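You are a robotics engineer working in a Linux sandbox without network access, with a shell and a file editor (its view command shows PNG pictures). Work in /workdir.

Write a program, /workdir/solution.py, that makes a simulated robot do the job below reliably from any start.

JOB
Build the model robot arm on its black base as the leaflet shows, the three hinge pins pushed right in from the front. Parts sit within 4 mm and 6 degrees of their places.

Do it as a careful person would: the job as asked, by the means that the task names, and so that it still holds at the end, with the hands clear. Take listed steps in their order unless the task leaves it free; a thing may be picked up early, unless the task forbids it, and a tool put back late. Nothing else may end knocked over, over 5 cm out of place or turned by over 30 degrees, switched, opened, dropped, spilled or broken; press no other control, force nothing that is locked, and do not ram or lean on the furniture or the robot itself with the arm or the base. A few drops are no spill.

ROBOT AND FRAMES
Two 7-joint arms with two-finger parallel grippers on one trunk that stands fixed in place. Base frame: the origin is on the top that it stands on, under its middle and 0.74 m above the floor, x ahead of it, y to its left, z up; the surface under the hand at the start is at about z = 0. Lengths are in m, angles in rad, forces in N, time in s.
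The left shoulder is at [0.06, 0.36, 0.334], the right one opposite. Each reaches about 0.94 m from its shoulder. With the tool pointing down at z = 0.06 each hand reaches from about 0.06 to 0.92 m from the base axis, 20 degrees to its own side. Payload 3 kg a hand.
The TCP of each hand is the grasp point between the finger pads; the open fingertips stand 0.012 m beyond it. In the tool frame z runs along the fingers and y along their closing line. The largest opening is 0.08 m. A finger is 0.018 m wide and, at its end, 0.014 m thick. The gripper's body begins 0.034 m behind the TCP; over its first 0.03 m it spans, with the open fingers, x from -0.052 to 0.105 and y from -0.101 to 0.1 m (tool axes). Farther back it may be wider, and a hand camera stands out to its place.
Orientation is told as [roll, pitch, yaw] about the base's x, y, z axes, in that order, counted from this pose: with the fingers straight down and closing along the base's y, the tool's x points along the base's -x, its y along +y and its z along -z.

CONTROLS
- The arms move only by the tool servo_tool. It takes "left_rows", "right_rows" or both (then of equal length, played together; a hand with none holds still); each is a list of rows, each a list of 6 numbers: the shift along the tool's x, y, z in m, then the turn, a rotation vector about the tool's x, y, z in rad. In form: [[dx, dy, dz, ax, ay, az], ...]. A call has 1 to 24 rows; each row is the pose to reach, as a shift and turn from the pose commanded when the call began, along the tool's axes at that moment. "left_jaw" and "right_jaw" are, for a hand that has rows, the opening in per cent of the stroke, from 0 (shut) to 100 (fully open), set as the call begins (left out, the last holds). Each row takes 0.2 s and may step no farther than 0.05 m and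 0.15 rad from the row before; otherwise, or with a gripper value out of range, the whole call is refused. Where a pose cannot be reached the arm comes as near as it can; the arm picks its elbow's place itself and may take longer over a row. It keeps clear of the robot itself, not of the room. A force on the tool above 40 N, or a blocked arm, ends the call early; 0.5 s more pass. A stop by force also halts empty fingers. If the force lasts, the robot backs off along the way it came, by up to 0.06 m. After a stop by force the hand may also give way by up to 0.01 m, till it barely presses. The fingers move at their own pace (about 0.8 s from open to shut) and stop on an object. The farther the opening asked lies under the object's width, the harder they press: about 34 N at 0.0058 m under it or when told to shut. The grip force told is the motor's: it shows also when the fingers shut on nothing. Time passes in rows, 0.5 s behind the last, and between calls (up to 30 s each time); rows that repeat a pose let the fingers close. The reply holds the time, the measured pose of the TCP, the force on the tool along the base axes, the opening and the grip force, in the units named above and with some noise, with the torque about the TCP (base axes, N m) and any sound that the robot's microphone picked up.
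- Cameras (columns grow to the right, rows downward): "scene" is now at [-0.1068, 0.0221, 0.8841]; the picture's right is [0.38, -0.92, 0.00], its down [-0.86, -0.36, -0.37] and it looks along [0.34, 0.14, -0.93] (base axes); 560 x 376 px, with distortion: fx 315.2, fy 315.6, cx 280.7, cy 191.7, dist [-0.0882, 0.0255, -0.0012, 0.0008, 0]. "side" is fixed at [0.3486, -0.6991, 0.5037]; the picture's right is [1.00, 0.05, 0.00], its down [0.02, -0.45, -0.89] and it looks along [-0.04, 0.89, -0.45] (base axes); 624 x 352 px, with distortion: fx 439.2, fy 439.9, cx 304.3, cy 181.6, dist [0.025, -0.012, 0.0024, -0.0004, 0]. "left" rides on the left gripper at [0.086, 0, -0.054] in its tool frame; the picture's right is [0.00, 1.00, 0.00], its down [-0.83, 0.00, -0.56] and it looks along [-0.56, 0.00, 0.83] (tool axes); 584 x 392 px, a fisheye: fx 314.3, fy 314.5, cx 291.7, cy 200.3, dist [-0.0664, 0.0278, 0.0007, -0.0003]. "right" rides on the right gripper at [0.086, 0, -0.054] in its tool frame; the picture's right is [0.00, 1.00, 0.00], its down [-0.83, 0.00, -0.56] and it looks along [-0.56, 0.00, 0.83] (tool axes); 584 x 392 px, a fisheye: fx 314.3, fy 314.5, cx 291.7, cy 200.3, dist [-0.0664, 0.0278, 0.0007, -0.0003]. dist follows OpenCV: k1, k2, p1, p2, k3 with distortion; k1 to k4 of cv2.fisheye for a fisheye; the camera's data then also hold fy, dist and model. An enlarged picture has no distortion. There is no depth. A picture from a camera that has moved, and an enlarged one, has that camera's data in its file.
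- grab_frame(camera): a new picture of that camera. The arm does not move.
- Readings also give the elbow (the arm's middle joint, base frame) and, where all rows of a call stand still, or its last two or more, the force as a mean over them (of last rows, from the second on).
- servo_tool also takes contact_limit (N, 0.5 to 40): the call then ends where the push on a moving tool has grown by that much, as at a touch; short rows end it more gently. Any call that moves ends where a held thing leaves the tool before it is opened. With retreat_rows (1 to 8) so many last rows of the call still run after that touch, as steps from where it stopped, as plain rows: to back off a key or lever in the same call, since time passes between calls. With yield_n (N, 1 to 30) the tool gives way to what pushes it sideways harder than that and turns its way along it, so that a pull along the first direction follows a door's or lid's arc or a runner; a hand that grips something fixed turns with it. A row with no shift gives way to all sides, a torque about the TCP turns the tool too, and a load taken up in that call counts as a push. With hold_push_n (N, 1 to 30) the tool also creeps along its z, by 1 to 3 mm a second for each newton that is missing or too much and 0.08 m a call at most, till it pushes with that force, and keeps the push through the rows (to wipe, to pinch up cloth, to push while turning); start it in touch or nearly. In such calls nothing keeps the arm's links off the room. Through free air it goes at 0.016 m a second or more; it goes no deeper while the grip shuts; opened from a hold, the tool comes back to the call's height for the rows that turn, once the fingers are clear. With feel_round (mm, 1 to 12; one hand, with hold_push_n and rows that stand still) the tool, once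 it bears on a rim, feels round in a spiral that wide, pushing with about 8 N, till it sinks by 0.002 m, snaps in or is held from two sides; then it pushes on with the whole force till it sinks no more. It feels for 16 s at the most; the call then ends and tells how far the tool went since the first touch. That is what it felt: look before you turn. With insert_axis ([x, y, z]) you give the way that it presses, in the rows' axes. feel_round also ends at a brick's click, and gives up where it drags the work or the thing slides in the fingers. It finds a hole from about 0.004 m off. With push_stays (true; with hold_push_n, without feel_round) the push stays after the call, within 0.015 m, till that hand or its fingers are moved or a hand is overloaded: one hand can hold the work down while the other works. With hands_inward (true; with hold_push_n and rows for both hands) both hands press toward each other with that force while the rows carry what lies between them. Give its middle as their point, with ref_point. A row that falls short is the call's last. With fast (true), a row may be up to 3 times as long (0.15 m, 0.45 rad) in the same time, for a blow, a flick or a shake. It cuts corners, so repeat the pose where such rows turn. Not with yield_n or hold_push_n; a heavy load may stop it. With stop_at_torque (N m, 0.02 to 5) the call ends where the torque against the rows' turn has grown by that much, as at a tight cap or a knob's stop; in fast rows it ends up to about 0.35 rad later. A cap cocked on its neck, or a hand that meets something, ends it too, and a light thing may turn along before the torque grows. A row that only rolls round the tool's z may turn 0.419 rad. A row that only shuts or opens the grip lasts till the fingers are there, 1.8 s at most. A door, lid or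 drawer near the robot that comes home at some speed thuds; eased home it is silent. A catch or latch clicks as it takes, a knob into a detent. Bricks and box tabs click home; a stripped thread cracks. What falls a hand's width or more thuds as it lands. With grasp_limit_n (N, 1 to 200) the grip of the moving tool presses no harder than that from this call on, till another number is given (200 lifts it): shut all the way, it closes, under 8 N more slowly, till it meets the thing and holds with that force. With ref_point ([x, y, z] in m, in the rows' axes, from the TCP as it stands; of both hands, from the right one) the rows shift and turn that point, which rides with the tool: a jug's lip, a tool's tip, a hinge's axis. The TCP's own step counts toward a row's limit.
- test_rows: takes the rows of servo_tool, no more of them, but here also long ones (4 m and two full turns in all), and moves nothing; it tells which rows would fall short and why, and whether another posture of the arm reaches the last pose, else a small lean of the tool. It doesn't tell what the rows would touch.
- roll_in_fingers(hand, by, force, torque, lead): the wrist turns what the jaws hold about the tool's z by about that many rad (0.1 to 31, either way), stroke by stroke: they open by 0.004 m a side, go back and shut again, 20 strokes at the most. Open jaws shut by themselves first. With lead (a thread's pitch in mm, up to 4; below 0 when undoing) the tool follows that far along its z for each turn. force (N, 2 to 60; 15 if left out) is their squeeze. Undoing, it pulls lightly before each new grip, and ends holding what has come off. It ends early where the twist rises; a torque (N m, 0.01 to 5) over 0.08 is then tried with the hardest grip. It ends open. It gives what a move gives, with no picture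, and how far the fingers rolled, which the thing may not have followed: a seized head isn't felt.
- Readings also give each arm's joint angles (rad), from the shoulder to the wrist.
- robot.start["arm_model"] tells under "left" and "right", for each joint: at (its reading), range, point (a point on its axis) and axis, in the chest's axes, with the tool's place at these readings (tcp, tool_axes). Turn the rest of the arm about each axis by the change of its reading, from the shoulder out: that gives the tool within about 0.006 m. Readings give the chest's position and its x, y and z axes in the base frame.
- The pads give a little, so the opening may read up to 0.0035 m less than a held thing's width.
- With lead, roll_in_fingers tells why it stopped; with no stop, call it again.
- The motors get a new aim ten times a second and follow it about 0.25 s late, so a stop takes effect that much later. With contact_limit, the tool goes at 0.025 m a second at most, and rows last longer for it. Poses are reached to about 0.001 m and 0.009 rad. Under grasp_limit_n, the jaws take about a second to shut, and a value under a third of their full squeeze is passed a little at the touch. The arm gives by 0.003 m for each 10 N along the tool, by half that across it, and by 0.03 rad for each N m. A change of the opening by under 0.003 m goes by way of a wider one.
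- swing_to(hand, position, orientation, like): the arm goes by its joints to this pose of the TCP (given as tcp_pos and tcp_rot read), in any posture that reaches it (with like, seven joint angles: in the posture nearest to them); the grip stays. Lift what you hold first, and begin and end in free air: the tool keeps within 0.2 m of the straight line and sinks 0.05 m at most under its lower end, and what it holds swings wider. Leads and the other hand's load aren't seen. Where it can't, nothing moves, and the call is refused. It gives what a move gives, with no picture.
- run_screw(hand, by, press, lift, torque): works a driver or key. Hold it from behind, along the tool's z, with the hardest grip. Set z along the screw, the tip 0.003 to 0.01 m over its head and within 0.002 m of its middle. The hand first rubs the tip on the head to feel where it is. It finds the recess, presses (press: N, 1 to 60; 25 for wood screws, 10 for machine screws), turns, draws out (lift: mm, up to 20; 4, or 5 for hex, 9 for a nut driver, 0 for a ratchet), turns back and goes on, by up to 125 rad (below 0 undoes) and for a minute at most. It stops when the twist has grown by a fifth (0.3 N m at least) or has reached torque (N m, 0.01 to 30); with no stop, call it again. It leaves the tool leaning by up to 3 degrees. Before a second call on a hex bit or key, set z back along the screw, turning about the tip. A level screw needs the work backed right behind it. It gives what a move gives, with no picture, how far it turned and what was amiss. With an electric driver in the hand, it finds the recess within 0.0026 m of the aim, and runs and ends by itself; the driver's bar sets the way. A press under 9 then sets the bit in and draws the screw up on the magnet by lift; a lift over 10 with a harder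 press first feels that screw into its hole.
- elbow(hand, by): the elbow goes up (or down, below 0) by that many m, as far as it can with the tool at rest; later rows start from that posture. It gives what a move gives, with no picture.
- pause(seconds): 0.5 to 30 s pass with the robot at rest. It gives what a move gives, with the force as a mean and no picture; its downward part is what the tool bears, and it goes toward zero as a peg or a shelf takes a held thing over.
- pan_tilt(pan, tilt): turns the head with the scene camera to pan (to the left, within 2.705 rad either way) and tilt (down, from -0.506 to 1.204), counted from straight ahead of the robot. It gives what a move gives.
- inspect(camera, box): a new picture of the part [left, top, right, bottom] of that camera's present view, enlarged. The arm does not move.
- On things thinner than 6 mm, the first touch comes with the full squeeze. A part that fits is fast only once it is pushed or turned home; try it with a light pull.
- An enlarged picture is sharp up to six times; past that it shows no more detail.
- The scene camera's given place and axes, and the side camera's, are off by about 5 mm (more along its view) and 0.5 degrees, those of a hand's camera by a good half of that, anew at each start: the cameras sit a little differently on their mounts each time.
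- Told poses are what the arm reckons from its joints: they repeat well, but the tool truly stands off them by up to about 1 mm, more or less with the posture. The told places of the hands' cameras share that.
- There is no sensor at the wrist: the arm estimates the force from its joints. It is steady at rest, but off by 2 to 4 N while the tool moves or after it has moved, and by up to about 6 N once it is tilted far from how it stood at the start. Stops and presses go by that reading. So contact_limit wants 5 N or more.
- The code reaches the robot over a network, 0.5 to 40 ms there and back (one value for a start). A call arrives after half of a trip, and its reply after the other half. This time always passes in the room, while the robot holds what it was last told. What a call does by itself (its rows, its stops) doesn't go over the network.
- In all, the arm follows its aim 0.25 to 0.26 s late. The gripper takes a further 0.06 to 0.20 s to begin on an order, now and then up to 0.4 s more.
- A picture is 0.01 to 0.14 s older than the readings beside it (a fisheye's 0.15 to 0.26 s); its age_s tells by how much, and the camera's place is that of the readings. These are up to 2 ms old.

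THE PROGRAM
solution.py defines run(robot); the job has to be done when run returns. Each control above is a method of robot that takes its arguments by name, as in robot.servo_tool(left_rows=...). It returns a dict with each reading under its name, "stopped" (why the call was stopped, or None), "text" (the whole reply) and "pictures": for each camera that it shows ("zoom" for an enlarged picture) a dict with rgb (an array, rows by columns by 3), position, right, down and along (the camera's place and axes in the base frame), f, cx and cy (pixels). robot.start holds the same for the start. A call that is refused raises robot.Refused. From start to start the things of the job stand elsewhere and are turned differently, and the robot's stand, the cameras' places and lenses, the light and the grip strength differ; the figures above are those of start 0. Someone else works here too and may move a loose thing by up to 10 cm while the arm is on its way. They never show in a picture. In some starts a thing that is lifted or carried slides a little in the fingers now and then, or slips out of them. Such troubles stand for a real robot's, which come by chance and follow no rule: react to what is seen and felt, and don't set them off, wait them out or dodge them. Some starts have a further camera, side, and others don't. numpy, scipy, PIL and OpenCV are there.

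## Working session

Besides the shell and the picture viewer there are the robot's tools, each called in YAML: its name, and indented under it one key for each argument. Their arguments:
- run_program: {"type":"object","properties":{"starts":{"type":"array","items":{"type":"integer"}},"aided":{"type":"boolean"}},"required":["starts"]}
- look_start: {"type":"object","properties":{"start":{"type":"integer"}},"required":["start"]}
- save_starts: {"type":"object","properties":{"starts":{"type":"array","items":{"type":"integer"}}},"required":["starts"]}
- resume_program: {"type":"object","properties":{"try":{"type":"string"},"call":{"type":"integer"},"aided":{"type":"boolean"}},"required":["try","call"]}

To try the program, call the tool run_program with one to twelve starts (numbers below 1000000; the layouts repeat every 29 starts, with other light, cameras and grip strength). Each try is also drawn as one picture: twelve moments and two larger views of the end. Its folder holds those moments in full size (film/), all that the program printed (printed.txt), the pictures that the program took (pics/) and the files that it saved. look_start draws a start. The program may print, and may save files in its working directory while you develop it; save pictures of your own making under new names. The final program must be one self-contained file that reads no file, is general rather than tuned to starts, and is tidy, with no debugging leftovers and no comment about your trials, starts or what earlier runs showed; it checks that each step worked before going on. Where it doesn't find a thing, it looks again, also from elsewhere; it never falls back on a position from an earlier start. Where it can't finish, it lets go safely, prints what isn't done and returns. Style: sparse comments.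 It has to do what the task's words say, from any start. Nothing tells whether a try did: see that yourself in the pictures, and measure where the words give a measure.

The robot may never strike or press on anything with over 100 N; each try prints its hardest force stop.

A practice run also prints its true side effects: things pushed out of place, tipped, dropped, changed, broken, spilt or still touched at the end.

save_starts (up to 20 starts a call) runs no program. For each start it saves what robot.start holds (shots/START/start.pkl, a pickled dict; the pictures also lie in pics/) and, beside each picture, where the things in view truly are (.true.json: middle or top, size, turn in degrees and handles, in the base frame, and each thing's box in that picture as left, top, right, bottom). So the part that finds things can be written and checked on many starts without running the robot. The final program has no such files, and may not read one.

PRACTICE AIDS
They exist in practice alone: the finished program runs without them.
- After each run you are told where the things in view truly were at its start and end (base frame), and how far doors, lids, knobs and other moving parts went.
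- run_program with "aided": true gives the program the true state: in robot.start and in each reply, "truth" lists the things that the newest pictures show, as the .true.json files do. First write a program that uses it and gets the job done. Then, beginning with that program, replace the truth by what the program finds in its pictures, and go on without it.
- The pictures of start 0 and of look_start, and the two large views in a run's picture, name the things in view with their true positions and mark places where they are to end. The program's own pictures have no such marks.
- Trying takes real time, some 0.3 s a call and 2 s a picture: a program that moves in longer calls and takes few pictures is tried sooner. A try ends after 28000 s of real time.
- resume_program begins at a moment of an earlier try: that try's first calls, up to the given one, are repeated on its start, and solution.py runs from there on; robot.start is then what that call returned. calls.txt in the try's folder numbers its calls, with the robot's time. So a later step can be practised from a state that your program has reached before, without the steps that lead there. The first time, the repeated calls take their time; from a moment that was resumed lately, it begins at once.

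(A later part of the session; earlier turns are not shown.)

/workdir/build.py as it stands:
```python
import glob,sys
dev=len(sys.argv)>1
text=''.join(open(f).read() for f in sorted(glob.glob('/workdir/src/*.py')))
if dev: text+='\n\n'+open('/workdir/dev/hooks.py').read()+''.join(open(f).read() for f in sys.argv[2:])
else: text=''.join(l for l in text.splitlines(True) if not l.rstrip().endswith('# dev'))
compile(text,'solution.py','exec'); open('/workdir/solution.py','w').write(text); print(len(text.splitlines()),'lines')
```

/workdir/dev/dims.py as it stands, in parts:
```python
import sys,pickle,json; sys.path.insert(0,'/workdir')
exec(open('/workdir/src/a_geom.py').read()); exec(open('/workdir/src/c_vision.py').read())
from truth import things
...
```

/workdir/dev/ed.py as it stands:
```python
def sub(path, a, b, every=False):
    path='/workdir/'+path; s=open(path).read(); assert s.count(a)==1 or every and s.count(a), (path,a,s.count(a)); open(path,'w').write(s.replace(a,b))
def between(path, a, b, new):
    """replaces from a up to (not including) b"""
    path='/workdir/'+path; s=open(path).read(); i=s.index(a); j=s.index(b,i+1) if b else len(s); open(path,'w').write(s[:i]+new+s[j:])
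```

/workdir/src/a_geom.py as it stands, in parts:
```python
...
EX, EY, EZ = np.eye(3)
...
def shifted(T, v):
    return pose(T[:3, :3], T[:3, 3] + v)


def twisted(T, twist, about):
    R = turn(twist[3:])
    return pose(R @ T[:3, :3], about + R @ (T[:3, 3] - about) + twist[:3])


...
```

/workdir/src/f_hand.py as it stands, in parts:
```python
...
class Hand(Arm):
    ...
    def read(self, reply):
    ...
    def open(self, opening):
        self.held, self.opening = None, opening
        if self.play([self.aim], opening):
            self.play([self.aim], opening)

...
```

```bash
cd /workdir && python - <<'E'
exec(open('dev/ed.py').read())
sub('src/a_geom.py','''def twisted(T, twist, about):''','''def at_height(T, z):
    return shifted(T, (z - T[2, 3]) * EZ)


def twisted(T, twist, about):''')
E
python build.py dev && cat dev/sim.py && cat src/e_plan.py
```

```text
2686 lines
"""offline rehearsal of the planner on true layouts"""
exec(open('/workdir/dev/sv.py').read())
import os
def setup(s):
    d=pickle.load(open(f'/workdir/shots/{s}/start.pkl','rb')); ts=things(s)
    class R: start=d
    j=Planner(R)
    for h in j.hands: h.q=PARKED.copy()
    if os.path.exists(f'/workdir/dev/map{s}.pkl'):
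        h,ps=pickle.load(open(f'/workdir/dev/map{s}.pkl','rb')); j.parts=[Part(NAMES[n],T) for n,T in ps]
    else:
        j.parts=true_parts(ts); h=np.zeros(Table.CELLS.shape[:2]); x,y=Table.CELLS[...,0],Table.CELLS[...,1]
        pins=[p for p in j.parts if p.kind is PIN]; mid=sorted(pins,key=lambda p:p.middle[1])[1]
        j.parts.append(Part(PIN_REST,mid.T@inv(at(0,25.6,14,LEVEL))))
        for t in ts:
            T=pose(rz(t['yaw']*DEG),t['centre'][:2]+[0])
            if t['name']=='leaflet': paint(h,T,(-.21,.21),(-.1,.1),lambda p:np.clip((p[...,1]+.105)*1.9,.06,.27)); paint(h,T,(-.22,.22),(.1,.4),.27)
            if t['name']=='stylus': j.parts.append(Part(RACK,T@at(-122))); paint(h,T,(.2,.7),(.05,.3),.27); paint(h,T,(.13,.7),(-.13,.05),.04)
        edge=max(p.middle[1] for p in j.parts)+.15; h[y>edge]=.14; h[(y>edge+.06)&(x>.34)]=.48
        h[x>.785]=1.5; h[(x<-.08)&(h==0)]=.016
        for c,r in (((0,.36),.1),((0,-.36),.1),((-.03,0),.07)): h[(np.hypot(x-c[0],y-c[1])<r)&(h==0)]=.016
    j.table=Table(h); return j
ln=lambda T:np.arccos(np.clip(-T[2,2],-1,1))/DEG
SH=[]
def note(*a):
    if a[0]=='  plan': SH.append(a[2])
def run(s):
    j=setup(s); B=j.base; t0=time.time()
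    line=f'{s:2d} {B.T[0,3]:.2f},{B.T[1,3]:.2f},{heading(B.T)/DEG:4.0f} '
    for n in range(40):
        if not j.undone(): break
        tr=j.plan(); st=j.undone()[0]
        if not tr:
            line+=f' !!{st.title}'; part=j.loose(st.kind)[0]; part.T=j.goal(st); part.step=st; continue
        line+=''.join(f' <shy{x:.0f}>' for x in SH[-1:] if x<12); SH.clear()
        t=tr[0]; c=t.grip.cost+t.take.cost+t.put.cost-.8
        if t.goal.step: line+=f' {c:.1f}'; t.part.step=st
        else:
            line+=f' [{t.part.kind.name[:5]} {c:.1f}'+(f' {twist_to(t.part.T,j.siting[1],t.part.T[:3,3])[[0,1,5]]*[1e3,1e3,1/DEG]}'.replace('  ',' ') if t.part.kind is BASE else '')+']'; t.part.moves+=1
        t.part.T=j.siting[1] if t.part.kind is BASE else t.goal.T
    print(line,f'{time.time()-t0:.0f}s',flush=True)
if __name__=='__main__' and 'sim.py' in sys.argv[0]:
    for s in map(int,sys.argv[1:]): run(s)


# ---------------------------------------------------------------- free space

AMPLE, SHY = 40 * MM, 12 * MM
UP, DOWN_TO_TABLE = 40 * MM * EZ, 25 * MM * EZ


class Part:
    def __init__(self, kind, T, step=None):
        self.kind, self.T, self.step = kind, T, step
        self.due, self.outward, self.examined = None, UP, len(kind.twins) == 1
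        self.moves = self.presses = 0

    @property
    def middle(self):
        return apply(self.T, self.kind.shape.middle)

    @property
    def corners(self):
        return apply(self.T, self.kind.shape.corners)

    def same(self, kind, T):
        shift, angle = gap(self.T, kind.nearest(T, self.T))
        return kind is self.kind and shift < 10 * MM and angle < 20 * DEG


class Table:
    """How far it is to the things on the table other than the kit, given a map of how high they may be."""
    CELL, LAYER = 4 * MM, 8 * MM
    X, Y, Z = np.arange(-0.24, 1.0, CELL), np.arange(-1.0, 1.16, CELL), np.arange(0, 0.62, LAYER)
    CELLS = np.stack(np.meshgrid(X, Y, [0.0], indexing="ij"), -1)[:, :, 0]
    LEVELS = np.array([0, 16, 40, 70, 100, 140, 180, 225, 275, 370, 480, 1500]) * MM

    def __init__(self, height):
        self.field = np.full((len(self.Z), *height.shape), 255, np.uint8)
        for floor, level in zip(self.LEVELS, self.LEVELS[1:]):
            away = cv2.distanceTransform((height <= floor).astype(np.uint8), cv2.DIST_L2, 5).clip(0, 1000) * self.CELL
            for k in np.flatnonzero(self.Z < level + 0.13):
                if k == 0 or self.Z[k] > level:
                    layer = (np.hypot(away, max(self.Z[k] - level, 0)) / MM).clip(0, 255).astype(np.uint8)
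                np.minimum(self.field[k], layer, out=self.field[k])

    @classmethod
    def index(cls, x, y):
        return tuple(((v - axis[0]) / cls.CELL + 0.5).clip(0, len(axis) - 1).astype(int)
                     for v, axis in ((x, cls.X), (y, cls.Y)))

    def room(self, x, y, z):
        layer = (z / self.LAYER + 0.5).clip(0, len(self.Z) - 1).astype(int)
        return np.minimum(self.field[(layer, *self.index(x, y))] * MM, z)


class Obstacles:
    """The table and solids; each solid is taken as a box whose upright edges may be rounded."""

    def __init__(self, table, placed):
        self.table, placed = table, placed + MAST_FOOT * bool(table)
        self.axes = np.reshape([T[:3, :3] for _, T in placed], (-1, 3, 3))
        self.middles = np.reshape([apply(T, solid.middle) for solid, T in placed], (-1, 3))
        self.halves = np.reshape([solid.half for solid, _ in placed], (-1, 3))
        self.roundings = [solid.rounding for solid, _ in placed]
        self.extents = np.einsum("nij,nj->ni", abs(self.axes), self.halves)

    def room(self, points, radii=0.0, ample=AMPLE):
        xyz = np.ascontiguousarray(points.reshape(-1, 3).T)
        reach = ample + np.max(radii)
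        room = self.table.room(*xyz) if self.table else np.full(xyz.shape[1], reach)
        lows, highs = self.middles - self.extents - reach, self.middles + self.extents + reach
        for k in np.flatnonzero(((lows < xyz.max(1)) & (highs > xyz.min(1))).all(1)):
            i = np.flatnonzero((xyz[2] < highs[k, 2]) & (xyz[1] > lows[k, 1]) & (xyz[1] < highs[k, 1])
                               & (xyz[0] > lows[k, 0]) & (xyz[0] < highs[k, 0]))
            if len(i):
                u, v, w = abs(self.axes[k].T @ (xyz[:, i] - self.middles[k, :, None])) - self.halves[k, :, None]
                r = self.roundings[k]
                room[i] = np.minimum(room[i], past_corner(past_corner(u + r, v + r) - r, w))
        return np.minimum(room.reshape(points.shape[:-1]) - radii, ample)


def past_corner(u, v):
    far = np.maximum(u, v)
    return np.where(np.minimum(u, v) > 0, np.sqrt(u * u + v * v), far)


def placed(parts):
    return [(solid, part.T) for part in parts for solid in part.kind.shape.solids]


def between_balls(points, radii, others, other_radii):
    points, others = points.astype(np.float32), others.astype(np.float32)
    square = dot(points, points)[..., None, :] - 2 * others @ points.swapaxes(-1, -2) + dot(others, others)[..., None]
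    return (np.sqrt(np.maximum(square, 0)) - other_radii[:, None].astype(np.float32)).min(-2) - radii


def moved_balls(T, balls):
    return np.c_[apply(T, balls[:, :3]), balls[:, 3]]


def load_balls(shape, T):
    """Balls that cover a shape at T."""
    balls = []
    for solid in shape.solids:
        counts = np.ceil(solid.half / (11 * MM)).astype(int)
        cell = solid.half / counts
        for index in np.ndindex(*counts):
            balls.append([*(solid.middle - solid.half + (2 * np.array(index) + 1) * cell), 0.85 * norm(cell)])
    return moved_balls(T, np.array(balls))


class Space:
    """What one arm has to keep clear of: obstacles, the rest of the robot, and itself."""
    LEVERS = np.array([0.75, 0.75, 0.5, 0.55, 0.25, 0.28, 0.14])

    def __init__(self, arm, obstacles, robot_balls, shy=SHY):
        self.arm, self.obstacles, self.shy = arm, obstacles, shy
        self.others = np.vstack([robot_balls, (np.array(MAST[8:]) - [0, 0, 0, 8]) * MM])

    def room(self, q, gear, touching=False):
        """Clearance of each ball of the arm and of the gear on its tool; touching gear may near the obstacles."""
        arm, n = self.arm, len(self.arm.radii)
        (points, radii), owner = arm.balls(q, gear), np.r_[arm.owner, [7] * len(gear)]
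        room = np.full(points.shape[:2], AMPLE)
        span = slice(5, n if touching else None)
        room[:, span] = self.obstacles.room(points[:, span], radii[span])
        own = between_balls(points, radii, self.others[:, :3], self.others[:, 3])
        low = owner >= 4
        own[:, low] = np.minimum(own[:, low], between_balls(points[:, low], radii[low], arm.foot[:, :3], arm.foot[:, 3]))
        for moving, fixed in (((owner == 4) & (np.arange(len(owner)) > 21), owner <= 1),
                              (owner >= 5, owner <= 2), (owner == 7, (owner == 3) | (np.arange(len(owner)) == 20))):
            gaps = between_balls(points[:, moving], radii[moving], points[:, fixed], radii[fixed])
            own[:, moving] = np.minimum(own[:, moving], gaps)
        return np.minimum(room, own - self.shy)

    def route(self, start, goal, gear, margin, known=()):
        """Postures to swing through from start to goal, or None; the known postures are tried first."""
        ends = np.array([start, goal])
        tight = self.room(ends, gear) - 2 * MM

        def length(a, b):
            return norm((a - b) * self.LEVERS, axis=-1)

        def free(q):
            ramp = 0.1 * np.maximum(length(q[:, None], ends) - 0.02, 0)
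            need = np.minimum((tight + ramp[..., None]).min(1), margin)
            return (self.room(q, gear) >= need).all(1)

        def farthest(a, b):
            q = np.linspace(a, b, int(length(a, b) / 0.012) + 2)
            ok = free(q[::4])
            ok = free(q) if ok.all() else free(q[:4 * ok.argmin() + 1])
            return b if ok.all() else q[max(ok.argmin() - 3, 0)]

        def grow(tree, q):
            chain = tree[length(np.array([c[-1] for c in tree]), q).argmin()]
            end = farthest(chain[-1], q)
            if end is q or length(end, chain[-1]) > 0.02:
                tree.append(chain := chain + [end])
            return chain

        def vias():
            yield from [goal, *known]
            rng = np.random.default_rng(int(margin / MM))
            for sigma in np.repeat([0.15, 0.25, 0.4, 0.6, 0.9, 1.2], 2):
                q = start + rng.uniform(-0.1, 1.1, (60, 1)) * (goal - start) + rng.normal(0, sigma, (60, 7))
                q = np.clip(q, self.arm.low + 0.1, self.arm.high - 0.1)
                q = q[free(q)]
                yield from q[np.argsort(length(q, start) + length(q, goal))[:12]]

        trees = [[start]], [[goal]]
        for via, side in ((via, side) for via in vias() for side in (0, 1)):
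            one = grow(trees[side], via)
            two = grow(trees[1 - side], one[-1])
            if one[-1] is two[-1]:
                rest, path = (one + two[-2::-1])[::1 - 2 * side], [start]
                while len(rest) > 1:
                    rest = rest[next(k for k in range(len(rest))[::-1] if k == 1 or farthest(rest[0], rest[k]) is rest[k]):]
                    path.append(rest[0])
                return self.split(path)
        return None

    def split(self, path):
        """Cuts a path into swings along which the tool keeps near a straight line."""
        out = []
        for a, b in zip(path, path[1:]):
            p = self.arm.frames(np.linspace(a, b, 17))[:, 6, :3, 3]
            astray = norm(p - np.linspace(p[0], p[-1], 17), axis=1).max()
            if astray > 0.14 or p[:, 2].min() < min(p[0, 2], p[-1, 2]) - 0.03:
                out += self.split([a, (a + b) / 2, b])
            else:
                out.append(b)
        return out


# ---------------------------------------------------------------- grips and reaches

PAD_MIDDLE = 3.5 * MM
PAD = np.array([(x, 0, z) for x in np.linspace(-8, 8, 17) for z in np.linspace(-4, 11, 9)]) * MM
SKEWS = np.array([0, -12, 12, -24, 24, -34, 34]) * DEG
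SKEWABLE = {TURRET: 5, ELBOW: 5, WRIST: 7, FOREARM: 7, LOWER_ARM: 7}
EASY = np.array([0, 0.1, 0, 2.0, 0, 1.05, -0.785])


def shortfall(value, enough):
    return np.maximum(1 - value / enough, 0) ** 2


class Grip:
    """The tool's pose in a part's frame."""

    def __init__(self, T, width, cost=0.0):
        self.T, self.width, self.cost = T, width, cost


@functools.cache
def grips_of(kind):
    grips, known = [], np.zeros((1, 4, 4))
    for pinch in kind.pinches:
        found = []
        for angle in np.arange(0, 360, 5 if kind.round else 10) * DEG:
            z = turn(pinch.axis * angle) @ (EX if pinch.axis[2] else EZ)
            for y in (pinch.axis, -pinch.axis):
                T = pose(np.c_[np.cross(y, z), y, z], pinch.middle - (PAD_MIDDLE + pinch.shallow) * z)
                if (kind.shape.distance(apply(T, both_fingers(FINGER_SKIN, pinch.width + 2 * MM))).min() > 0.5 * MM
                        and kind.shape.distance(apply(T, HAND_SKIN)).min() > 5 * MM):
                    found.append((T, (kind.shape.distance(apply(T, both_fingers(PAD, pinch.width))) < 0.4 * MM).mean()))
        best = max((touch for _, touch in found), default=0)
        for T, touch in found:
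            if touch > 0.7 * best and abs(known - T).max((1, 2)).min() > 1e-4:
                grips.append(Grip(T, pinch.width, pinch.cost + 0.5 * (1 - touch / best)))
                known = np.vstack([known, kind.turns @ T])
    return grips


def skewed(tools, skew):
    """Tool poses turned about the upright through their pads."""
    tools, pads = tools.copy(), tools[..., :3, 3] + PAD_MIDDLE * tools[..., :3, 2]
    tools[..., :3, :3] = rz(skew) @ tools[..., :3, :3]
    tools[..., :3, 3] = pads - PAD_MIDDLE * tools[..., :3, 2]
    return tools


def span(width, skew):
    """How far apart the pads stand on a part that lies askew between them."""
    return width / np.cos(skew) + 20 * MM * np.tan(abs(skew))


def skew_cost(skew):
    return (skew != 0) * 1.5 + 3 * abs(skew)


def lean_cost(poses):
    lean = np.arccos(np.clip(-poses[..., 2, 2], -1, 1))
    return np.where(lean < 101 * DEG, 0.35 * (lean / (45 * DEG)) ** 2, np.inf)


def posture_cost(arm, q):
    away = (q * arm.signs - EASY) * [0.1, 0.15, 0.2, 0.1, 0.15, 0.12, 0.1]
    return dot(away, away) + shortfall(arm.slack(q), 0.35)


def straight(A, B, step=20 * MM):
    shift, angle = gap(A, B)
    n = max(1, int(np.ceil(max(shift / step, angle / 0.1))))
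    return [blend(A, B, (k + 1) / n) for k in range(n)]


def through(poses, step):
    return [poses[0]] + [T for A, B in zip(poses, poses[1:]) for T in straight(A, B, step)]


class Reach:
    """A swing to the start of a trail of postures, then straight moves through before, T and after."""

    def __init__(self, before, T, after, opening, skew, trails, costs):
        self.before, self.T, self.after, self.opening, self.skew = before, T, after, opening, skew
        self.trails, self.costs, self.cost, self.trail = trails, costs, costs.min(), trails[costs.argmin()]


def squeeze_cost(room):
    """The cost of the room (poses, points) left round the fingers and round the hand's body."""
    fingers, body = room
    cost = 0.6 * shortfall(fingers, 6 * MM) + 2 * shortfall(body, 18 * MM)
    return np.where((fingers > MM) & (body > 4 * MM), cost, np.inf)


class Visit:
    """Ways for a hand to take a part at a pose, or to put it there; outward is the shift that frees the part.

    costs holds an estimate for each grip and each turn of the part; improve makes a grip's best one firmer."""

    def __init__(self, space, part, outward, taking, grips=None, askew=False):
        self.space, self.obstacles, self.part, self.outward, self.taking = space, space.obstacles, part, outward, taking
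        self.grips = grips or grips_of(part.kind)
        self.own = np.array([grip.cost for grip in self.grips])
        self.tools = (part.T @ part.kind.turns) @ np.array([grip.T for grip in self.grips])[:, None]
        self.itself = Obstacles(None, placed([part]))
        skews = SKEWS[:SKEWABLE.get(part.kind, 1) if askew else 1]
        self.skews = np.repeat(skews, self.tools.shape[1])
        self.tools = np.concatenate([skewed(self.tools, skew) for skew in skews], 1)
        self.extra = np.broadcast_to(skew_cost(self.skews), self.tools.shape[:2])
        for T in space.arm.shunned:
            off = self.tools - T
            self.extra = self.extra + 1.5 * np.exp(-(off[..., :3, :3] ** 2).sum((2, 3)) / 0.4 - (off[..., 3] ** 2).sum(2) / 0.002)
        self.costs = lean_cost(self.tools) + 0.4 + self.extra
        self.least, self.stage, self.reaches = self.costs.min(1), np.zeros(len(self.grips), int), {}

    def squeeze(self, poses, points, fingers):
        room = self.obstacles.room(carried(poses, points), ample=18 * MM)
        return squeeze_cost((room[:, :fingers].min(1), room[:, fingers:].min(1)))

    def arm_cost(self, q, gear):
        arm, room = self.space.arm, self.space.room(q, gear, True).min(1)
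        return (posture_cost(arm, q) + np.where(room > 0, 1.5 * shortfall(room, 30 * MM), np.inf)
                + 2 * shortfall(arm.nimbleness(q), 0.09))

    def improve(self, g, most):
        """Works on grip g if it has not passed stage most yet; tells whether it did."""
        grip, costs, arm = self.grips[g], self.costs[g], self.space.arm
        live, k = np.flatnonzero(np.isfinite(costs)), costs.argmin()
        if self.stage[g] > most or (g, k) in self.reaches:
            return False
        if self.stage[g] == 0:
            costs[live] += self.squeeze(self.tools[g, live], hand_corners(grip.width + 7 * MM), 2 * len(FINGER_SKIN[::6]))
        elif self.stage[g] == 1:
            q, index = arm.solve(self.tools[g, live], 20 if len(live) > 2 else 48)
            least = np.full(len(live), np.inf)
            if len(q):
                np.minimum.at(least, index, self.arm_cost(q, hand_balls(grip.width, arm.side)))
            costs[live] += least - 0.45
        else:
            reach = self.reaches[g, k] = self.reach(self.tools[g, k], grip, self.skews[k])
            costs[k] = reach.cost - 0.4 + self.extra[g, k] if reach else np.inf
        self.least[g], self.stage[g] = costs.min(), min(self.stage[g] + 1, 2)
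        return True

    def hand_cost(self, poses, width, empty):
        """The cost of passing through these poses with the fingers that far apart."""
        poses, skin = np.array(through(poses, 13 * MM)), hand_skin(width)
        if empty and self.itself.room(carried(poses, skin), ample=2 * MM).min() < 1.5 * MM:
            return np.inf
        return self.squeeze(poses, skin, 2 * len(FINGER_SKIN)).max()

    def loaded_path(self, T, grip):
        """The way from T out into free air with the part in the hand, and its cost."""
        free = shifted(T, self.outward)
        cost, best = self.hand_cost([T, free], grip.width, False), (np.inf, None)
        load = load_balls(self.part.kind.shape, free @ inv(grip.T))
        hand = moved_balls(free, hand_balls(grip.width, 1))
        back = -T[:3, 2]
        for k, way in enumerate((unit(self.outward), back, EZ, unit(back * [1, 1, 0.1])) if cost < np.inf else ()):
            shifts = np.linspace(0, 40 * MM, 4)[:, None, None] * way
            room = self.obstacles.room(load[:, :3] + shifts, load[:, 3]).min(1)
            end = min(room[-1], self.obstacles.room(hand[:, :3] + shifts[-1], hand[:, 3]).min())
            extra = 0.05 * k + 0.6 * shortfall(end, 25 * MM)
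            if room.min() > min(room[0] - MM, 5 * MM) and cost + extra < best[0] - 0.05:
                away = shifted(free, shifts[-1, 0])
                total = max(cost, self.hand_cost([free, away], grip.width, False)) + extra
                best = min(best, (total, [free, away]), key=lambda b: b[0])
        return best

    def empty_path(self, T, width):
        """The way from T out into free air with open fingers, their opening, and its cost."""
        best = (np.inf, None, None)
        for k, way in enumerate((-T[:3, 2], unit(self.outward), EZ)):
            for spare, extra in ((9, 0), (6, 0.1), (3.5, 0.35)):
                if extra + 0.2 * k < best[0] - 0.1:
                    opening, away = min(width + 2 * spare * MM, STROKE), shifted(T, 75 * MM * way)
                    total = self.hand_cost([T, away], opening, True) + extra + 0.2 * k
                    best = min(best, (total, [away], opening), key=lambda b: b[0])
        return best

    def reach(self, T, grip, skew):
        if skew:
            swept = apply(T @ inv(grip.T), self.part.kind.shape.points[::10])
            if self.obstacles.room(np.c_[swept[:, :2], np.maximum(swept[:, 2], 8 * MM)]).min() < 3 * MM:
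                return None
        first, loaded = self.loaded_path(T, grip)
        second, empty, opening = self.empty_path(T, span(grip.width, skew)) if loaded else (np.inf, None, None)
        if not empty:
            return None
        before, after = (empty, loaded) if self.taking else (loaded[::-1], empty)
        arm, gear = self.space.arm, hand_balls(opening, self.space.arm.side)
        q = arm.solve(before[0])[0]
        costs = self.arm_cost(q, gear) if len(q) else np.array([np.inf])
        if costs.min() == np.inf:
            return None
        trails, ok = arm.follow(q[np.argsort(costs)[:min(14, np.isfinite(costs).sum())]],
                                through(before + [T] + after, 30 * MM))
        if not ok.any():
            return None
        costs = self.arm_cost(trails[ok].reshape(-1, 7), gear).reshape(ok.sum(), -1).max(1)
        costs += max(first, second) + 0.3 * min(first, second) + lean_cost(T)
        return Reach(before, T, after, opening, skew, trails[ok], costs) if costs.min() < np.inf else None


class Slide(Visit):
    """Ways for a hand to take a part and to slide it over the table to a goal."""

    def __init__(self, space, part, goal):
        super().__init__(space, part, UP, True)
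        self.change = goal @ inv(part.T)

    def loaded_path(self, T, grip):
        end = self.change @ T
        poses = [end, shifted(end, -75 * MM * end[:3, 2])]
        return self.hand_cost([T, *poses], grip.width + 30 * MM, False), poses


class Transfer:
    """One grip for the visits of a leg: to take a part, to put it somewhere, or both."""

    def __init__(self, leg, g):
        self.hand, self.grip, self.part, self.goal = leg[0].space.arm, leg[0].grips[g], leg[0].part, leg[-1].part
        take, put = self.take, self.put = [v.reaches[g, v.costs[g].argmin()] for v in (leg[0], leg[-1])]
        if len(leg) > 1:
            costs = take.costs[:, None] + put.costs + 0.06 * abs(take.trails[:, None, -1] - put.trails[:, 0]).sum(2)
            i, k = np.unravel_index(costs.argmin(), costs.shape)
            take.trail, put.trail = take.trails[i], put.trails[k]
        else:
            put.trail = put.trails[np.argmin(put.costs + 0.06 * abs(put.trails[:, 0] - self.hand.q).sum(1))]


def cheapest(options, limit):
    """The cost and the transfers of the best option; an option is an extra cost and the legs to go one by one."""

    def totals(leg):
        return leg[0].own + sum(visit.least for visit in leg)

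    def total(n):
        return options[n][0] + sum(totals(leg).min() for leg in options[n][1])

    queue = sorted((total(n), n) for n in range(len(options)))
    while queue and queue[0][0] < limit:
        cost, n = queue[0]
        chosen = [(leg, totals(leg).argmin()) for leg in options[n][1]]
        if total(n) <= cost and not any(visit.improve(g, stage) for stage in range(3)
                                        for leg, g in chosen[::-1] for visit in leg[::-1]):
            return total(n), [Transfer(leg, g) for leg, g in chosen]
        heapq.heapreplace(queue, (total(n), n))
    return np.inf, None
```

```bash
cd /workdir && export OMP_NUM_THREADS=1 OPENBLAS_NUM_THREADS=1 && for s in 6 9 12 14 17 22 24 26; do cp runs/030_start$s/map.pkl dev/map$s.pkl; done; (timeout 570 python dev/sim.py 6 10 16 > /tmp/simA.txt 2>&1 & timeout 570 python dev/sim.py 17 > /tmp/simB.txt 2>&1; wait); cat /tmp/simA.txt /tmp/simB.txt
```

```text
 6 0.39,0.20,-180  [lower -0.6] [base -0.2 [ 0. -0. -55.]] 0.7 0.1 0.5 1.8 3.5 2.3 1.3 -0.7 -0.6 0.5 -0.4 0.6 -0.1 -0.3 30s
10 0.33,0.03, 177  [axis  0.4] [base -0.4 [ 0.  0. -28.]] [axis  0.6] [wrist 0.2] 0.4 -0.6 0.9 1.5 -0.7 1.0 2.1 0.1 0.4 0.5 0.1 1.1 1.2 -0.2 21s
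16 0.33,0.21,-123  [base -0.7 [ 0. -0. -28.]] 0.2 -0.3 1.0 2.6 0.5 3.6 2.7 -0.5 -0.4 1.9 -0.1 2.2 0.9 -0.3 38s
17 0.29,0.40, -91  [base 0.2 [45. -0. 28.]] [forea 1.9] 1.2 0.5 2.0 1.3 -0.1 1.2 2.4 0.9 1.3 -0.3 -0.3 0.8 0.3 -0.3 317s
```

```bash
cd /workdir && python build.py dev && python dev/lint.py | tail -5
```

```text
2686 lines
unused globals ['dev_resume', 'run']
foreign attrs {'cache': 1057, 'process_time': 2636, 'time': 2636, 'as_matrix': 1296, 'as_rotvec': 59, 'vertices': 125, 'equations': 126, 'simplices': 159, 'pan_tilt': 1313, 'inspect': 1333, 'as_euler': 1453, 'ru_maxrss': 2685, 'strftime': 2685, 'neighbors': 133, 'default_rng': 1005, 'from_matrix': 1296, 'servo_tool': 1405, 'pause': 1423, 'swing_to': 1455, 'gmtime': 2685, 'test_rows': 1398, 'getrusage': 2685, 'RUSAGE_SELF': 2685, 'at': 1171, 'grab_frame': 1346, 'from_euler': 1379, 'uniform': 1007}
unused attrs ['mouths']
long lines 37
```

run_program:
  starts: [17,68,16,35,1,2,4,5]
  aided: true

```text
start 17: the program ran to its end; ended at 1193 s after 868 calls; force stops 0; side effects: none; picture: runs/034_start17/film.png
truly, at the start (base frame, m): model base middle [0.294, 0.408, 0.032], turned -91.0 degrees; dial ring middle [0.243, 0.609, 0.005], turned 85.0 degrees; turret middle [0.163, 0.51, 0.035], turned -173.0 degrees; lower arm middle [0.378, 0.591, 0.01], turned -100.0 degrees; elbow housing middle [0.324, 0.758, 0.045], turned -157.0 degrees; forearm middle [0.009, 0.185, 0.016], turned 118.0 degrees; wrist housing middle [0.219, -0.024, 0.018], turned -14.0 degrees; hinge pin middle [0.34, 0.21, 0.014], turned -97.0 degrees; hinge pin middle [0.333, 0.159, 0.014], turned -97.0 degrees; hinge pin middle [0.327, 0.11, 0.014], turned -97.0 degrees; axis motor middle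 [0.396, 0.498, 0.02], turned 22.0 degrees; axis motor middle [0.219, 0.275, 0.02], turned -27.0 degrees; axis motor middle [0.151, 0.252, 0.02], turned 87.0 degrees; tool flange middle [0.154, 0.2, 0.018], turned 103.0 degrees; stylus middle [0.421, 0.005, 0.046], turned -86.0 degrees; leaflet middle [0.569, 0.43, 0.133], turned -86.0 degrees
truly, at the end (base frame, m): model base middle [0.341, 0.406, 0.032], turned -63.0 degrees; dial ring middle [0.344, 0.401, 0.041], turned -153.0 degrees; turret middle [0.344, 0.401, 0.081], turned 119.0 degrees; lower arm middle [0.344, 0.401, 0.127], turned 119.0 degrees; elbow housing middle [0.334, 0.42, 0.186], turned -60.0 degrees; forearm middle [0.369, 0.358, 0.198], turned -59.0 degrees; wrist housing middle [0.399, 0.31, 0.195], turned -58.0 degrees; hinge pin middle [0.383, 0.324, 0.196], turned -59.0 degrees; hinge pin middle [0.34, 0.398, 0.096], turned -61.0 degrees; hinge pin middle [0.34, 0.398, 0.158], turned -61.0 degrees; axis motor middle [0.346, 0.398, 0.24], turned -180.0 degrees; axis motor middle [0.321, 0.447, 0.028], turned 137.0 degrees; axis motor middle [0.319, 0.445, 0.208], turned 58.0 degrees; tool flange middle [0.409, 0.294, 0.205], turned -160.0 degrees; stylus middle [0.409, 0.295, 0.199], turned -33.0 degrees
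Trying again: the lower arm is not where it should be

start 68: the program ran to its end; ended at 1864 s after 1819 calls; force stops 0; side effects: none; picture: runs/034_start68/film.png
truly, at the start (base frame, m): model base middle [0.332, 0.032, 0.032], turned 177.0 degrees; dial ring middle [0.164, 0.211, 0.005], turned -39.0 degrees; turret middle [0.416, 0.305, 0.035], turned 89.0 degrees; lower arm middle [0.379, 0.191, 0.01], turned -96.0 degrees; elbow housing middle [0.335, 0.312, 0.045], turned -84.0 degrees; forearm middle [0.11, -0.068, 0.016], turned -60.0 degrees; wrist housing middle [0.213, -0.278, 0.018], turned -157.0 degrees; hinge pin middle [0.338, -0.181, 0.014], turned -103.0 degrees; hinge pin middle [0.327, -0.231, 0.014], turned -103.0 degrees; hinge pin middle [0.316, -0.278, 0.014], turned -103.0 degrees; axis motor middle [0.298, 0.132, 0.02], turned 76.0 degrees; axis motor middle [0.347, -0.395, 0.02], turned -91.0 degrees; axis motor middle [0.474, -0.171, 0.014], turned -78.0 degrees; tool flange middle [0.211, -0.361, 0.018], turned -104.0 degrees; stylus middle [0.444, -0.354, 0.046], turned -81.0 degrees; leaflet middle [0.585, 0.073, 0.133], turned -89.0 degrees
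truly, at the end (base frame, m): model base middle [0.332, 0.029, 0.032], turned 149.0 degrees; dial ring middle [0.327, 0.033, 0.041], turned -31.0 degrees; turret middle [0.327, 0.033, 0.081], turned -31.0 degrees; lower arm middle [0.327, 0.033, 0.127], turned 149.0 degrees; elbow housing middle [0.348, 0.02, 0.185], turned 149.0 degrees; forearm middle [0.11, -0.068, 0.016], turned -60.0 degrees; wrist housing middle [0.58, -0.3, 0.018], turned 0.0 degrees; hinge pin middle [0.33, 0.037, 0.096], turned 148.0 degrees; hinge pin middle [0.33, 0.037, 0.158], turned 149.0 degrees; hinge pin middle [0.31, -0.277, 0.016], turned -108.0 degrees; axis motor middle [0.371, 0.005, 0.028], turned 41.0 degrees; axis motor middle [0.374, 0.004, 0.205], turned 131.0 degrees; axis motor middle [0.356, -0.286, 0.014], turned 15.0 degrees; tool flange middle [0.211, -0.361, 0.018], turned -104.0 degrees; stylus middle [0.445, -0.353, 0.046], turned -81.0 degrees
Trying again: the left arm was stopped: stopped (left hand): the held thing left the tool; the commanded pose is now the measured one
Trying again: no way to fit the top motor
Trying again: no way to fit the top motor
Trying again: no way to fit the top motor
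Trying again: no way to fit the top motor
Trying again: no way to fit the top motor
Trying again: no way to fit the top motor
Trying again: no way to fit the top motor
Trying again: no way to fit the top motor
Trying again: no way to fit the top motor
Trying again: no way to fit the top motor
Trying again: no way to fit the top motor
Trying again: no way to fit the top motor
Trying again: no way to fit the top motor

start 16: the program ran to its end; ended at 1134 s after 789 calls; force stops 0; side effects: none; picture: runs/034_start16/film.png
truly, at the start (base frame, m): model base middle [0.336, 0.219, 0.032], turned -123.0 degrees; dial ring middle [0.184, 0.166, 0.005], turned -73.0 degrees; turret middle [0.453, 0.467, 0.035], turned -92.0 degrees; lower arm middle [0.382, 0.377, 0.01], turned -63.0 degrees; elbow housing middle [0.256, 0.43, 0.045], turned 67.0 degrees; forearm middle [0.128, -0.126, 0.016], turned -119.0 degrees; wrist housing middle [0.251, 0.082, 0.018], turned 164.0 degrees; hinge pin middle [0.321, -0.001, 0.014], turned -86.0 degrees; hinge pin middle [0.325, -0.052, 0.014], turned -86.0 degrees; hinge pin middle [0.328, -0.101, 0.014], turned -86.0 degrees; axis motor middle [0.535, -0.174, 0.02], turned 143.0 degrees; axis motor middle [0.256, -0.107, 0.02], turned -37.0 degrees; axis motor middle [0.282, -0.165, 0.02], turned 134.0 degrees; tool flange middle [0.448, 0.173, 0.018], turned 17.0 degrees; stylus middle [0.402, -0.174, 0.046], turned -91.0 degrees; leaflet middle [0.607, 0.108, 0.133], turned -83.0 degrees
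truly, at the end (base frame, m): model base middle [0.338, 0.22, 0.032], turned -151.0 degrees; dial ring middle [0.333, 0.217, 0.041], turned -61.0 degrees; turret middle [0.333, 0.216, 0.081], turned -151.0 degrees; lower arm middle [0.332, 0.216, 0.127], turned 29.0 degrees; elbow housing middle [0.351, 0.227, 0.186], turned -151.0 degrees; forearm middle [0.29, 0.193, 0.198], turned -151.0 degrees; wrist housing middle [0.24, 0.165, 0.195], turned -151.0 degrees; hinge pin middle [0.255, 0.179, 0.195], turned -151.0 degrees; hinge pin middle [0.33, 0.221, 0.096], turned -151.0 degrees; hinge pin middle [0.329, 0.221, 0.158], turned 31.0 degrees; axis motor middle [0.378, 0.242, 0.028], turned -18.0 degrees; axis motor middle [0.33, 0.215, 0.24], turned -39.0 degrees; axis motor middle [0.377, 0.241, 0.208], turned 163.0 degrees; tool flange middle [0.225, 0.156, 0.205], turned -139.0 degrees; stylus middle [0.225, 0.156, 0.198], turned -38.0 degrees

start 35: the program ran to its end; ended at 1132 s after 799 calls; force stops 0; side effects: none; picture: runs/034_start35/film.png
truly, at the start (base frame, m): model base middle [0.392, 0.197, 0.032], turned -180.0 degrees; dial ring middle [0.323, 0.459, 0.005], turned 6.0 degrees; turret middle [0.169, 0.249, 0.035], turned -15.0 degrees; lower arm middle [0.393, 0.316, 0.01], turned -59.0 degrees; elbow housing middle [0.183, 0.436, 0.045], turned 105.0 degrees; forearm middle [0.177, 0.087, 0.016], turned 3.0 degrees; wrist housing middle [0.241, 0.014, 0.018], turned -12.0 degrees; hinge pin middle [0.335, -0.016, 0.014], turned -90.0 degrees; hinge pin middle [0.335, -0.067, 0.014], turned -90.0 degrees; hinge pin middle [0.335, -0.116, 0.014], turned -90.0 degrees; axis motor middle [0.37, -0.263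, 0.02], turned -57.0 degrees; axis motor middle [0.551, -0.053, 0.02], turned -66.0 degrees; axis motor middle [0.255, -0.179, 0.02], turned -171.0 degrees; tool flange middle [0.28, 0.163, 0.018], turned 2.0 degrees; stylus middle [0.415, -0.189, 0.046], turned -90.0 degrees; leaflet middle [0.628, 0.215, 0.133], turned -84.0 degrees
truly, at the end (base frame, m): model base middle [0.389, 0.193, 0.032], turned 125.0 degrees; dial ring middle [0.385, 0.198, 0.041], turned -54.0 degrees; turret middle [0.385, 0.198, 0.081], turned -54.0 degrees; lower arm middle [0.385, 0.198, 0.127], turned -53.0 degrees; elbow housing middle [0.398, 0.181, 0.186], turned 127.0 degrees; forearm middle [0.355, 0.237, 0.198], turned 128.0 degrees; wrist housing middle [0.32, 0.281, 0.195], turned 128.0 degrees; hinge pin middle [0.389, 0.202, 0.158], turned 127.0 degrees; hinge pin middle [0.336, 0.269, 0.196], turned 128.0 degrees; hinge pin middle [0.389, 0.201, 0.095], turned 127.0 degrees; axis motor middle [0.383, 0.2, 0.24], turned -108.0 degrees; axis motor middle [0.416, 0.155, 0.028], turned 20.0 degrees; axis motor middle [0.416, 0.157, 0.208], turned -159.0 degrees; tool flange middle [0.308, 0.295, 0.205], turned 84.0 degrees; stylus middle [0.308, 0.295, 0.199], turned -44.0 degrees

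start 1: the program ran to its end; ended at 1989 s after 2350 calls; force stops 0; side effects: none; picture: runs/034_start1/film.png
truly, at the start (base frame, m): model base middle [0.326, -0.006, 0.032], turned -173.0 degrees; dial ring middle [0.301, 0.305, 0.005], turned -148.0 degrees; turret middle [0.165, 0.175, 0.035], turned -134.0 degrees; lower arm middle [0.366, 0.145, 0.01], turned -57.0 degrees; elbow housing middle [0.407, 0.265, 0.045], turned 140.0 degrees; forearm middle [0.158, 0.042, 0.016], turned 73.0 degrees; wrist housing middle [0.22, -0.312, 0.018], turned -133.0 degrees; hinge pin middle [0.298, -0.141, 0.014], turned -86.0 degrees; hinge pin middle [0.302, -0.192, 0.014], turned -85.0 degrees; hinge pin middle [0.305, -0.241, 0.014], turned -86.0 degrees; axis motor middle [0.268, 0.104, 0.02], turned 132.0 degrees; axis motor middle [0.493, -0.428, 0.02], turned -30.0 degrees; axis motor middle [0.256, -0.406, 0.02], turned -72.0 degrees; tool flange middle [0.401, -0.116, 0.018], turned 141.0 degrees; stylus middle [0.425, -0.423, 0.046], turned -82.0 degrees; leaflet middle [0.605, -0.114, 0.133], turned -101.0 degrees
truly, at the end (base frame, m): model base middle [0.326, -0.006, 0.032], turned -173.0 degrees; dial ring middle [0.32, -0.007, 0.041], turned 7.0 degrees; turret middle [0.319, -0.007, 0.081], turned 7.0 degrees; lower arm middle [0.319, -0.006, 0.127], turned -173.0 degrees; elbow housing middle [0.342, -0.004, 0.185], turned -173.0 degrees; forearm middle [0.272, -0.012, 0.199], turned -173.0 degrees; wrist housing middle [0.216, -0.019, 0.197], turned -173.0 degrees; hinge pin middle [0.319, -0.001, 0.095], turned -173.0 degrees; hinge pin middle [0.319, -0.001, 0.157], turned -173.0 degrees; hinge pin middle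 [0.235, -0.012, 0.198], turned -174.0 degrees; axis motor middle [0.371, 0.0, 0.206], turned 176.0 degrees; axis motor middle [0.372, -0.001, 0.028], turned 69.0 degrees; axis motor middle [0.319, -0.007, 0.24], turned 105.0 degrees; tool flange middle [0.29, -0.101, 0.02], turned -10.0 degrees; stylus middle [0.425, -0.423, 0.046], turned -82.0 degrees
Trying again: the left arm was stopped: stopped (left hand): the held thing left the tool; the commanded pose is now the measured one
Trying again: no way to fit the tool flange
Trying again: no way to fit the tool flange
Trying again: no way to fit the tool flange
Trying again: no way to fit the tool flange
Trying again: no way to fit the tool flange
Trying again: no way to fit the tool flange
Trying again: no way to fit the tool flange
Trying again: no way to fit the tool flange
Trying again: no way to fit the tool flange
Trying again: no way to fit the tool flange
Trying again: no way to fit the tool flange
Trying again: no way to fit the tool flange
Trying again: no way to fit the tool flange
Trying again: no way to fit the tool flange
Trying again: no way to fit the tool flange
Trying again: no way to fit the tool flange
Trying again: no way to fit the tool flange
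Trying again: no way to fit the tool flange
Trying again: no way to fit the tool flange
Not done: tool flange
Not done: stylus

start 2: the program ran to its end; ended at 1107 s after 884 calls; force stops 0; side effects: none; picture: runs/034_start2/film.png
truly, at the start (base frame, m): model base middle [0.377, 0.2, 0.032], turned -9.0 degrees; dial ring middle [0.251, 0.047, 0.005], turned -83.0 degrees; turret middle [0.217, 0.311, 0.035], turned 74.0 degrees; lower arm middle [0.389, 0.319, 0.01], turned -95.0 degrees; elbow housing middle [0.26, 0.471, 0.045], turned 141.0 degrees; forearm middle [0.194, 0.169, 0.016], turned 104.0 degrees; wrist housing middle [0.148, -0.211, 0.018], turned -62.0 degrees; hinge pin middle [0.216, -0.028, 0.014], turned -95.0 degrees; hinge pin middle [0.212, -0.079, 0.014], turned -95.0 degrees; hinge pin middle [0.208, -0.128, 0.014], turned -95.0 degrees; axis motor middle [0.432, 0.098, 0.02], turned 70.0 degrees; axis motor middle [0.095, 0.053, 0.02], turned 126.0 degrees; axis motor middle [0.501, -0.215, 0.02], turned 9.0 degrees; tool flange middle [0.281, -0.173, 0.018], turned -72.0 degrees; stylus middle [0.403, -0.24, 0.046], turned -94.0 degrees; leaflet middle [0.622, 0.109, 0.133], turned -83.0 degrees
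truly, at the end (base frame, m): model base middle [0.377, 0.2, 0.032], turned -9.0 degrees; dial ring middle [0.383, 0.199, 0.041], turned -99.0 degrees; turret middle [0.383, 0.199, 0.081], turned -9.0 degrees; lower arm middle [0.384, 0.199, 0.127], turned 171.0 degrees; elbow housing middle [0.362, 0.202, 0.186], turned -9.0 degrees; forearm middle [0.432, 0.191, 0.198], turned -9.0 degrees; wrist housing middle [0.488, 0.183, 0.194], turned -9.0 degrees; hinge pin middle [0.382, 0.194, 0.096], turned -9.0 degrees; hinge pin middle [0.383, 0.194, 0.158], turned -10.0 degrees; hinge pin middle [0.468, 0.181, 0.195], turned -10.0 degrees; axis motor middle [0.387, 0.199, 0.24], turned 143.0 degrees; axis motor middle [0.331, 0.208, 0.028], turned -130.0 degrees; axis motor middle [0.333, 0.207, 0.208], turned 59.0 degrees; tool flange middle [0.506, 0.18, 0.205], turned -12.0 degrees; stylus middle [0.506, 0.18, 0.198], turned -88.0 degrees

start 4: the program ran to its end; ended at 1108 s after 878 calls; force stops 0; side effects: none; picture: runs/034_start4/film.png
truly, at the start (base frame, m): model base middle [0.29, 0.138, 0.032], turned -87.0 degrees; dial ring middle [0.156, 0.259, 0.005], turned -1.0 degrees; turret middle [0.464, 0.399, 0.035], turned -112.0 degrees; lower arm middle [0.444, 0.204, 0.01], turned -54.0 degrees; elbow housing middle [0.339, 0.39, 0.045], turned 157.0 degrees; forearm middle [0.298, 0.283, 0.016], turned 35.0 degrees; wrist housing middle [0.234, -0.218, 0.018], turned -50.0 degrees; hinge pin middle [0.344, -0.04, 0.014], turned -88.0 degrees; hinge pin middle [0.346, -0.091, 0.014], turned -88.0 degrees; hinge pin middle [0.348, -0.14, 0.014], turned -88.0 degrees; axis motor middle [0.223, -0.144, 0.02], turned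 -2.0 degrees; axis motor middle [0.45, 0.063, 0.02], turned 45.0 degrees; axis motor middle [0.191, 0.117, 0.02], turned -31.0 degrees; tool flange middle [0.203, -0.073, 0.018], turned 66.0 degrees; stylus middle [0.419, -0.242, 0.046], turned -101.0 degrees; leaflet middle [0.62, 0.062, 0.133], turned -92.0 degrees
truly, at the end (base frame, m): model base middle [0.29, 0.138, 0.032], turned -87.0 degrees; dial ring middle [0.29, 0.132, 0.041], turned 4.0 degrees; turret middle [0.291, 0.132, 0.081], turned -87.0 degrees; lower arm middle [0.291, 0.132, 0.127], turned -87.0 degrees; elbow housing middle [0.29, 0.153, 0.186], turned -87.0 degrees; forearm middle [0.294, 0.083, 0.198], turned -86.0 degrees; wrist housing middle [0.298, 0.026, 0.194], turned -86.0 degrees; hinge pin middle [0.285, 0.131, 0.158], turned -86.0 degrees; hinge pin middle [0.291, 0.046, 0.195], turned -87.0 degrees; hinge pin middle [0.286, 0.132, 0.096], turned -86.0 degrees; axis motor middle [0.288, 0.185, 0.028], turned 42.0 degrees; axis motor middle [0.288, 0.182, 0.208], turned 153.0 degrees; axis motor middle [0.291, 0.128, 0.24], turned 67.0 degrees; tool flange middle [0.299, 0.008, 0.205], turned -19.0 degrees; stylus middle [0.299, 0.008, 0.198], turned -136.0 degrees

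start 5: the program ran to its end; ended at 1938 s after 2398 calls; force stops 0; side effects: none; picture: runs/034_start5/film.png
truly, at the start (base frame, m): model base middle [0.354, 0.21, 0.032], turned -19.0 degrees; dial ring middle [0.289, 0.491, 0.005], turned -42.0 degrees; turret middle [0.216, 0.388, 0.035], turned 97.0 degrees; lower arm middle [0.34, 0.336, 0.01], turned -97.0 degrees; elbow housing middle [0.38, 0.464, 0.045], turned -97.0 degrees; forearm middle [0.1, 0.1, 0.016], turned -139.0 degrees; wrist housing middle [0.119, -0.19, 0.018], turned -83.0 degrees; hinge pin middle [0.293, 0.085, 0.014], turned -72.0 degrees; hinge pin middle [0.309, 0.037, 0.014], turned -72.0 degrees; hinge pin middle [0.325, -0.01, 0.014], turned -72.0 degrees; axis motor middle [0.41, 0.096, 0.02], turned 45.0 degrees; axis motor middle [0.517, -0.107, 0.02], turned -18.0 degrees; axis motor middle [0.516, -0.159, 0.02], turned 118.0 degrees; tool flange middle [0.225, 0.07, 0.018], turned 42.0 degrees; stylus middle [0.409, -0.218, 0.046], turned -88.0 degrees; leaflet middle [0.563, 0.289, 0.133], turned -93.0 degrees
truly, at the end (base frame, m): model base middle [0.354, 0.21, 0.032], turned -19.0 degrees; dial ring middle [0.359, 0.209, 0.041], turned -19.0 degrees; turret middle [0.36, 0.208, 0.081], turned -19.0 degrees; lower arm middle [0.36, 0.208, 0.127], turned -19.0 degrees; elbow housing middle [0.339, 0.216, 0.186], turned -19.0 degrees; forearm middle [0.406, 0.193, 0.198], turned -19.0 degrees; wrist housing middle [0.46, 0.175, 0.195], turned -19.0 degrees; hinge pin middle [0.358, 0.204, 0.095], turned -20.0 degrees; hinge pin middle [0.439, 0.177, 0.196], turned -18.0 degrees; hinge pin middle [0.358, 0.204, 0.158], turned -20.0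 degrees; axis motor middle [0.362, 0.208, 0.24], turned -111.0 degrees; axis motor middle [0.311, 0.225, 0.208], turned -76.0 degrees; axis motor middle [0.311, 0.226, 0.028], turned 3.0 degrees; tool flange middle [0.477, 0.169, 0.206], turned -85.0 degrees; stylus middle [0.398, -0.216, 0.046], turned -90.0 degrees
Trying again: the right hand did not get through: stopped in row 9 (right hand): the held thing left the tool; the commanded pose is now the measured one
Trying again: the hinge pin or its seat does not look as it should
Trying again: the right arm was stopped: stopped (right hand): the held thing left the tool; the commanded pose is now the measured one
Trying again: no way to fit the stylus
Trying again: no way to fit the stylus
Trying again: no way to fit the stylus
Trying again: no way to fit the stylus
Trying again: no way to fit the stylus
Trying again: no way to fit the stylus
Trying again: no way to fit the stylus
Trying again: no way to fit the stylus
Trying again: no way to fit the stylus
Trying again: no way to fit the stylus
Trying again: no way to fit the stylus
Trying again: no way to fit the stylus
Trying again: no way to fit the stylus
Trying again: no way to fit the stylus
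Trying again: no way to fit the stylus
Trying again: no way to fit the stylus
Trying again: no way to fit the stylus
Not done: stylus
```

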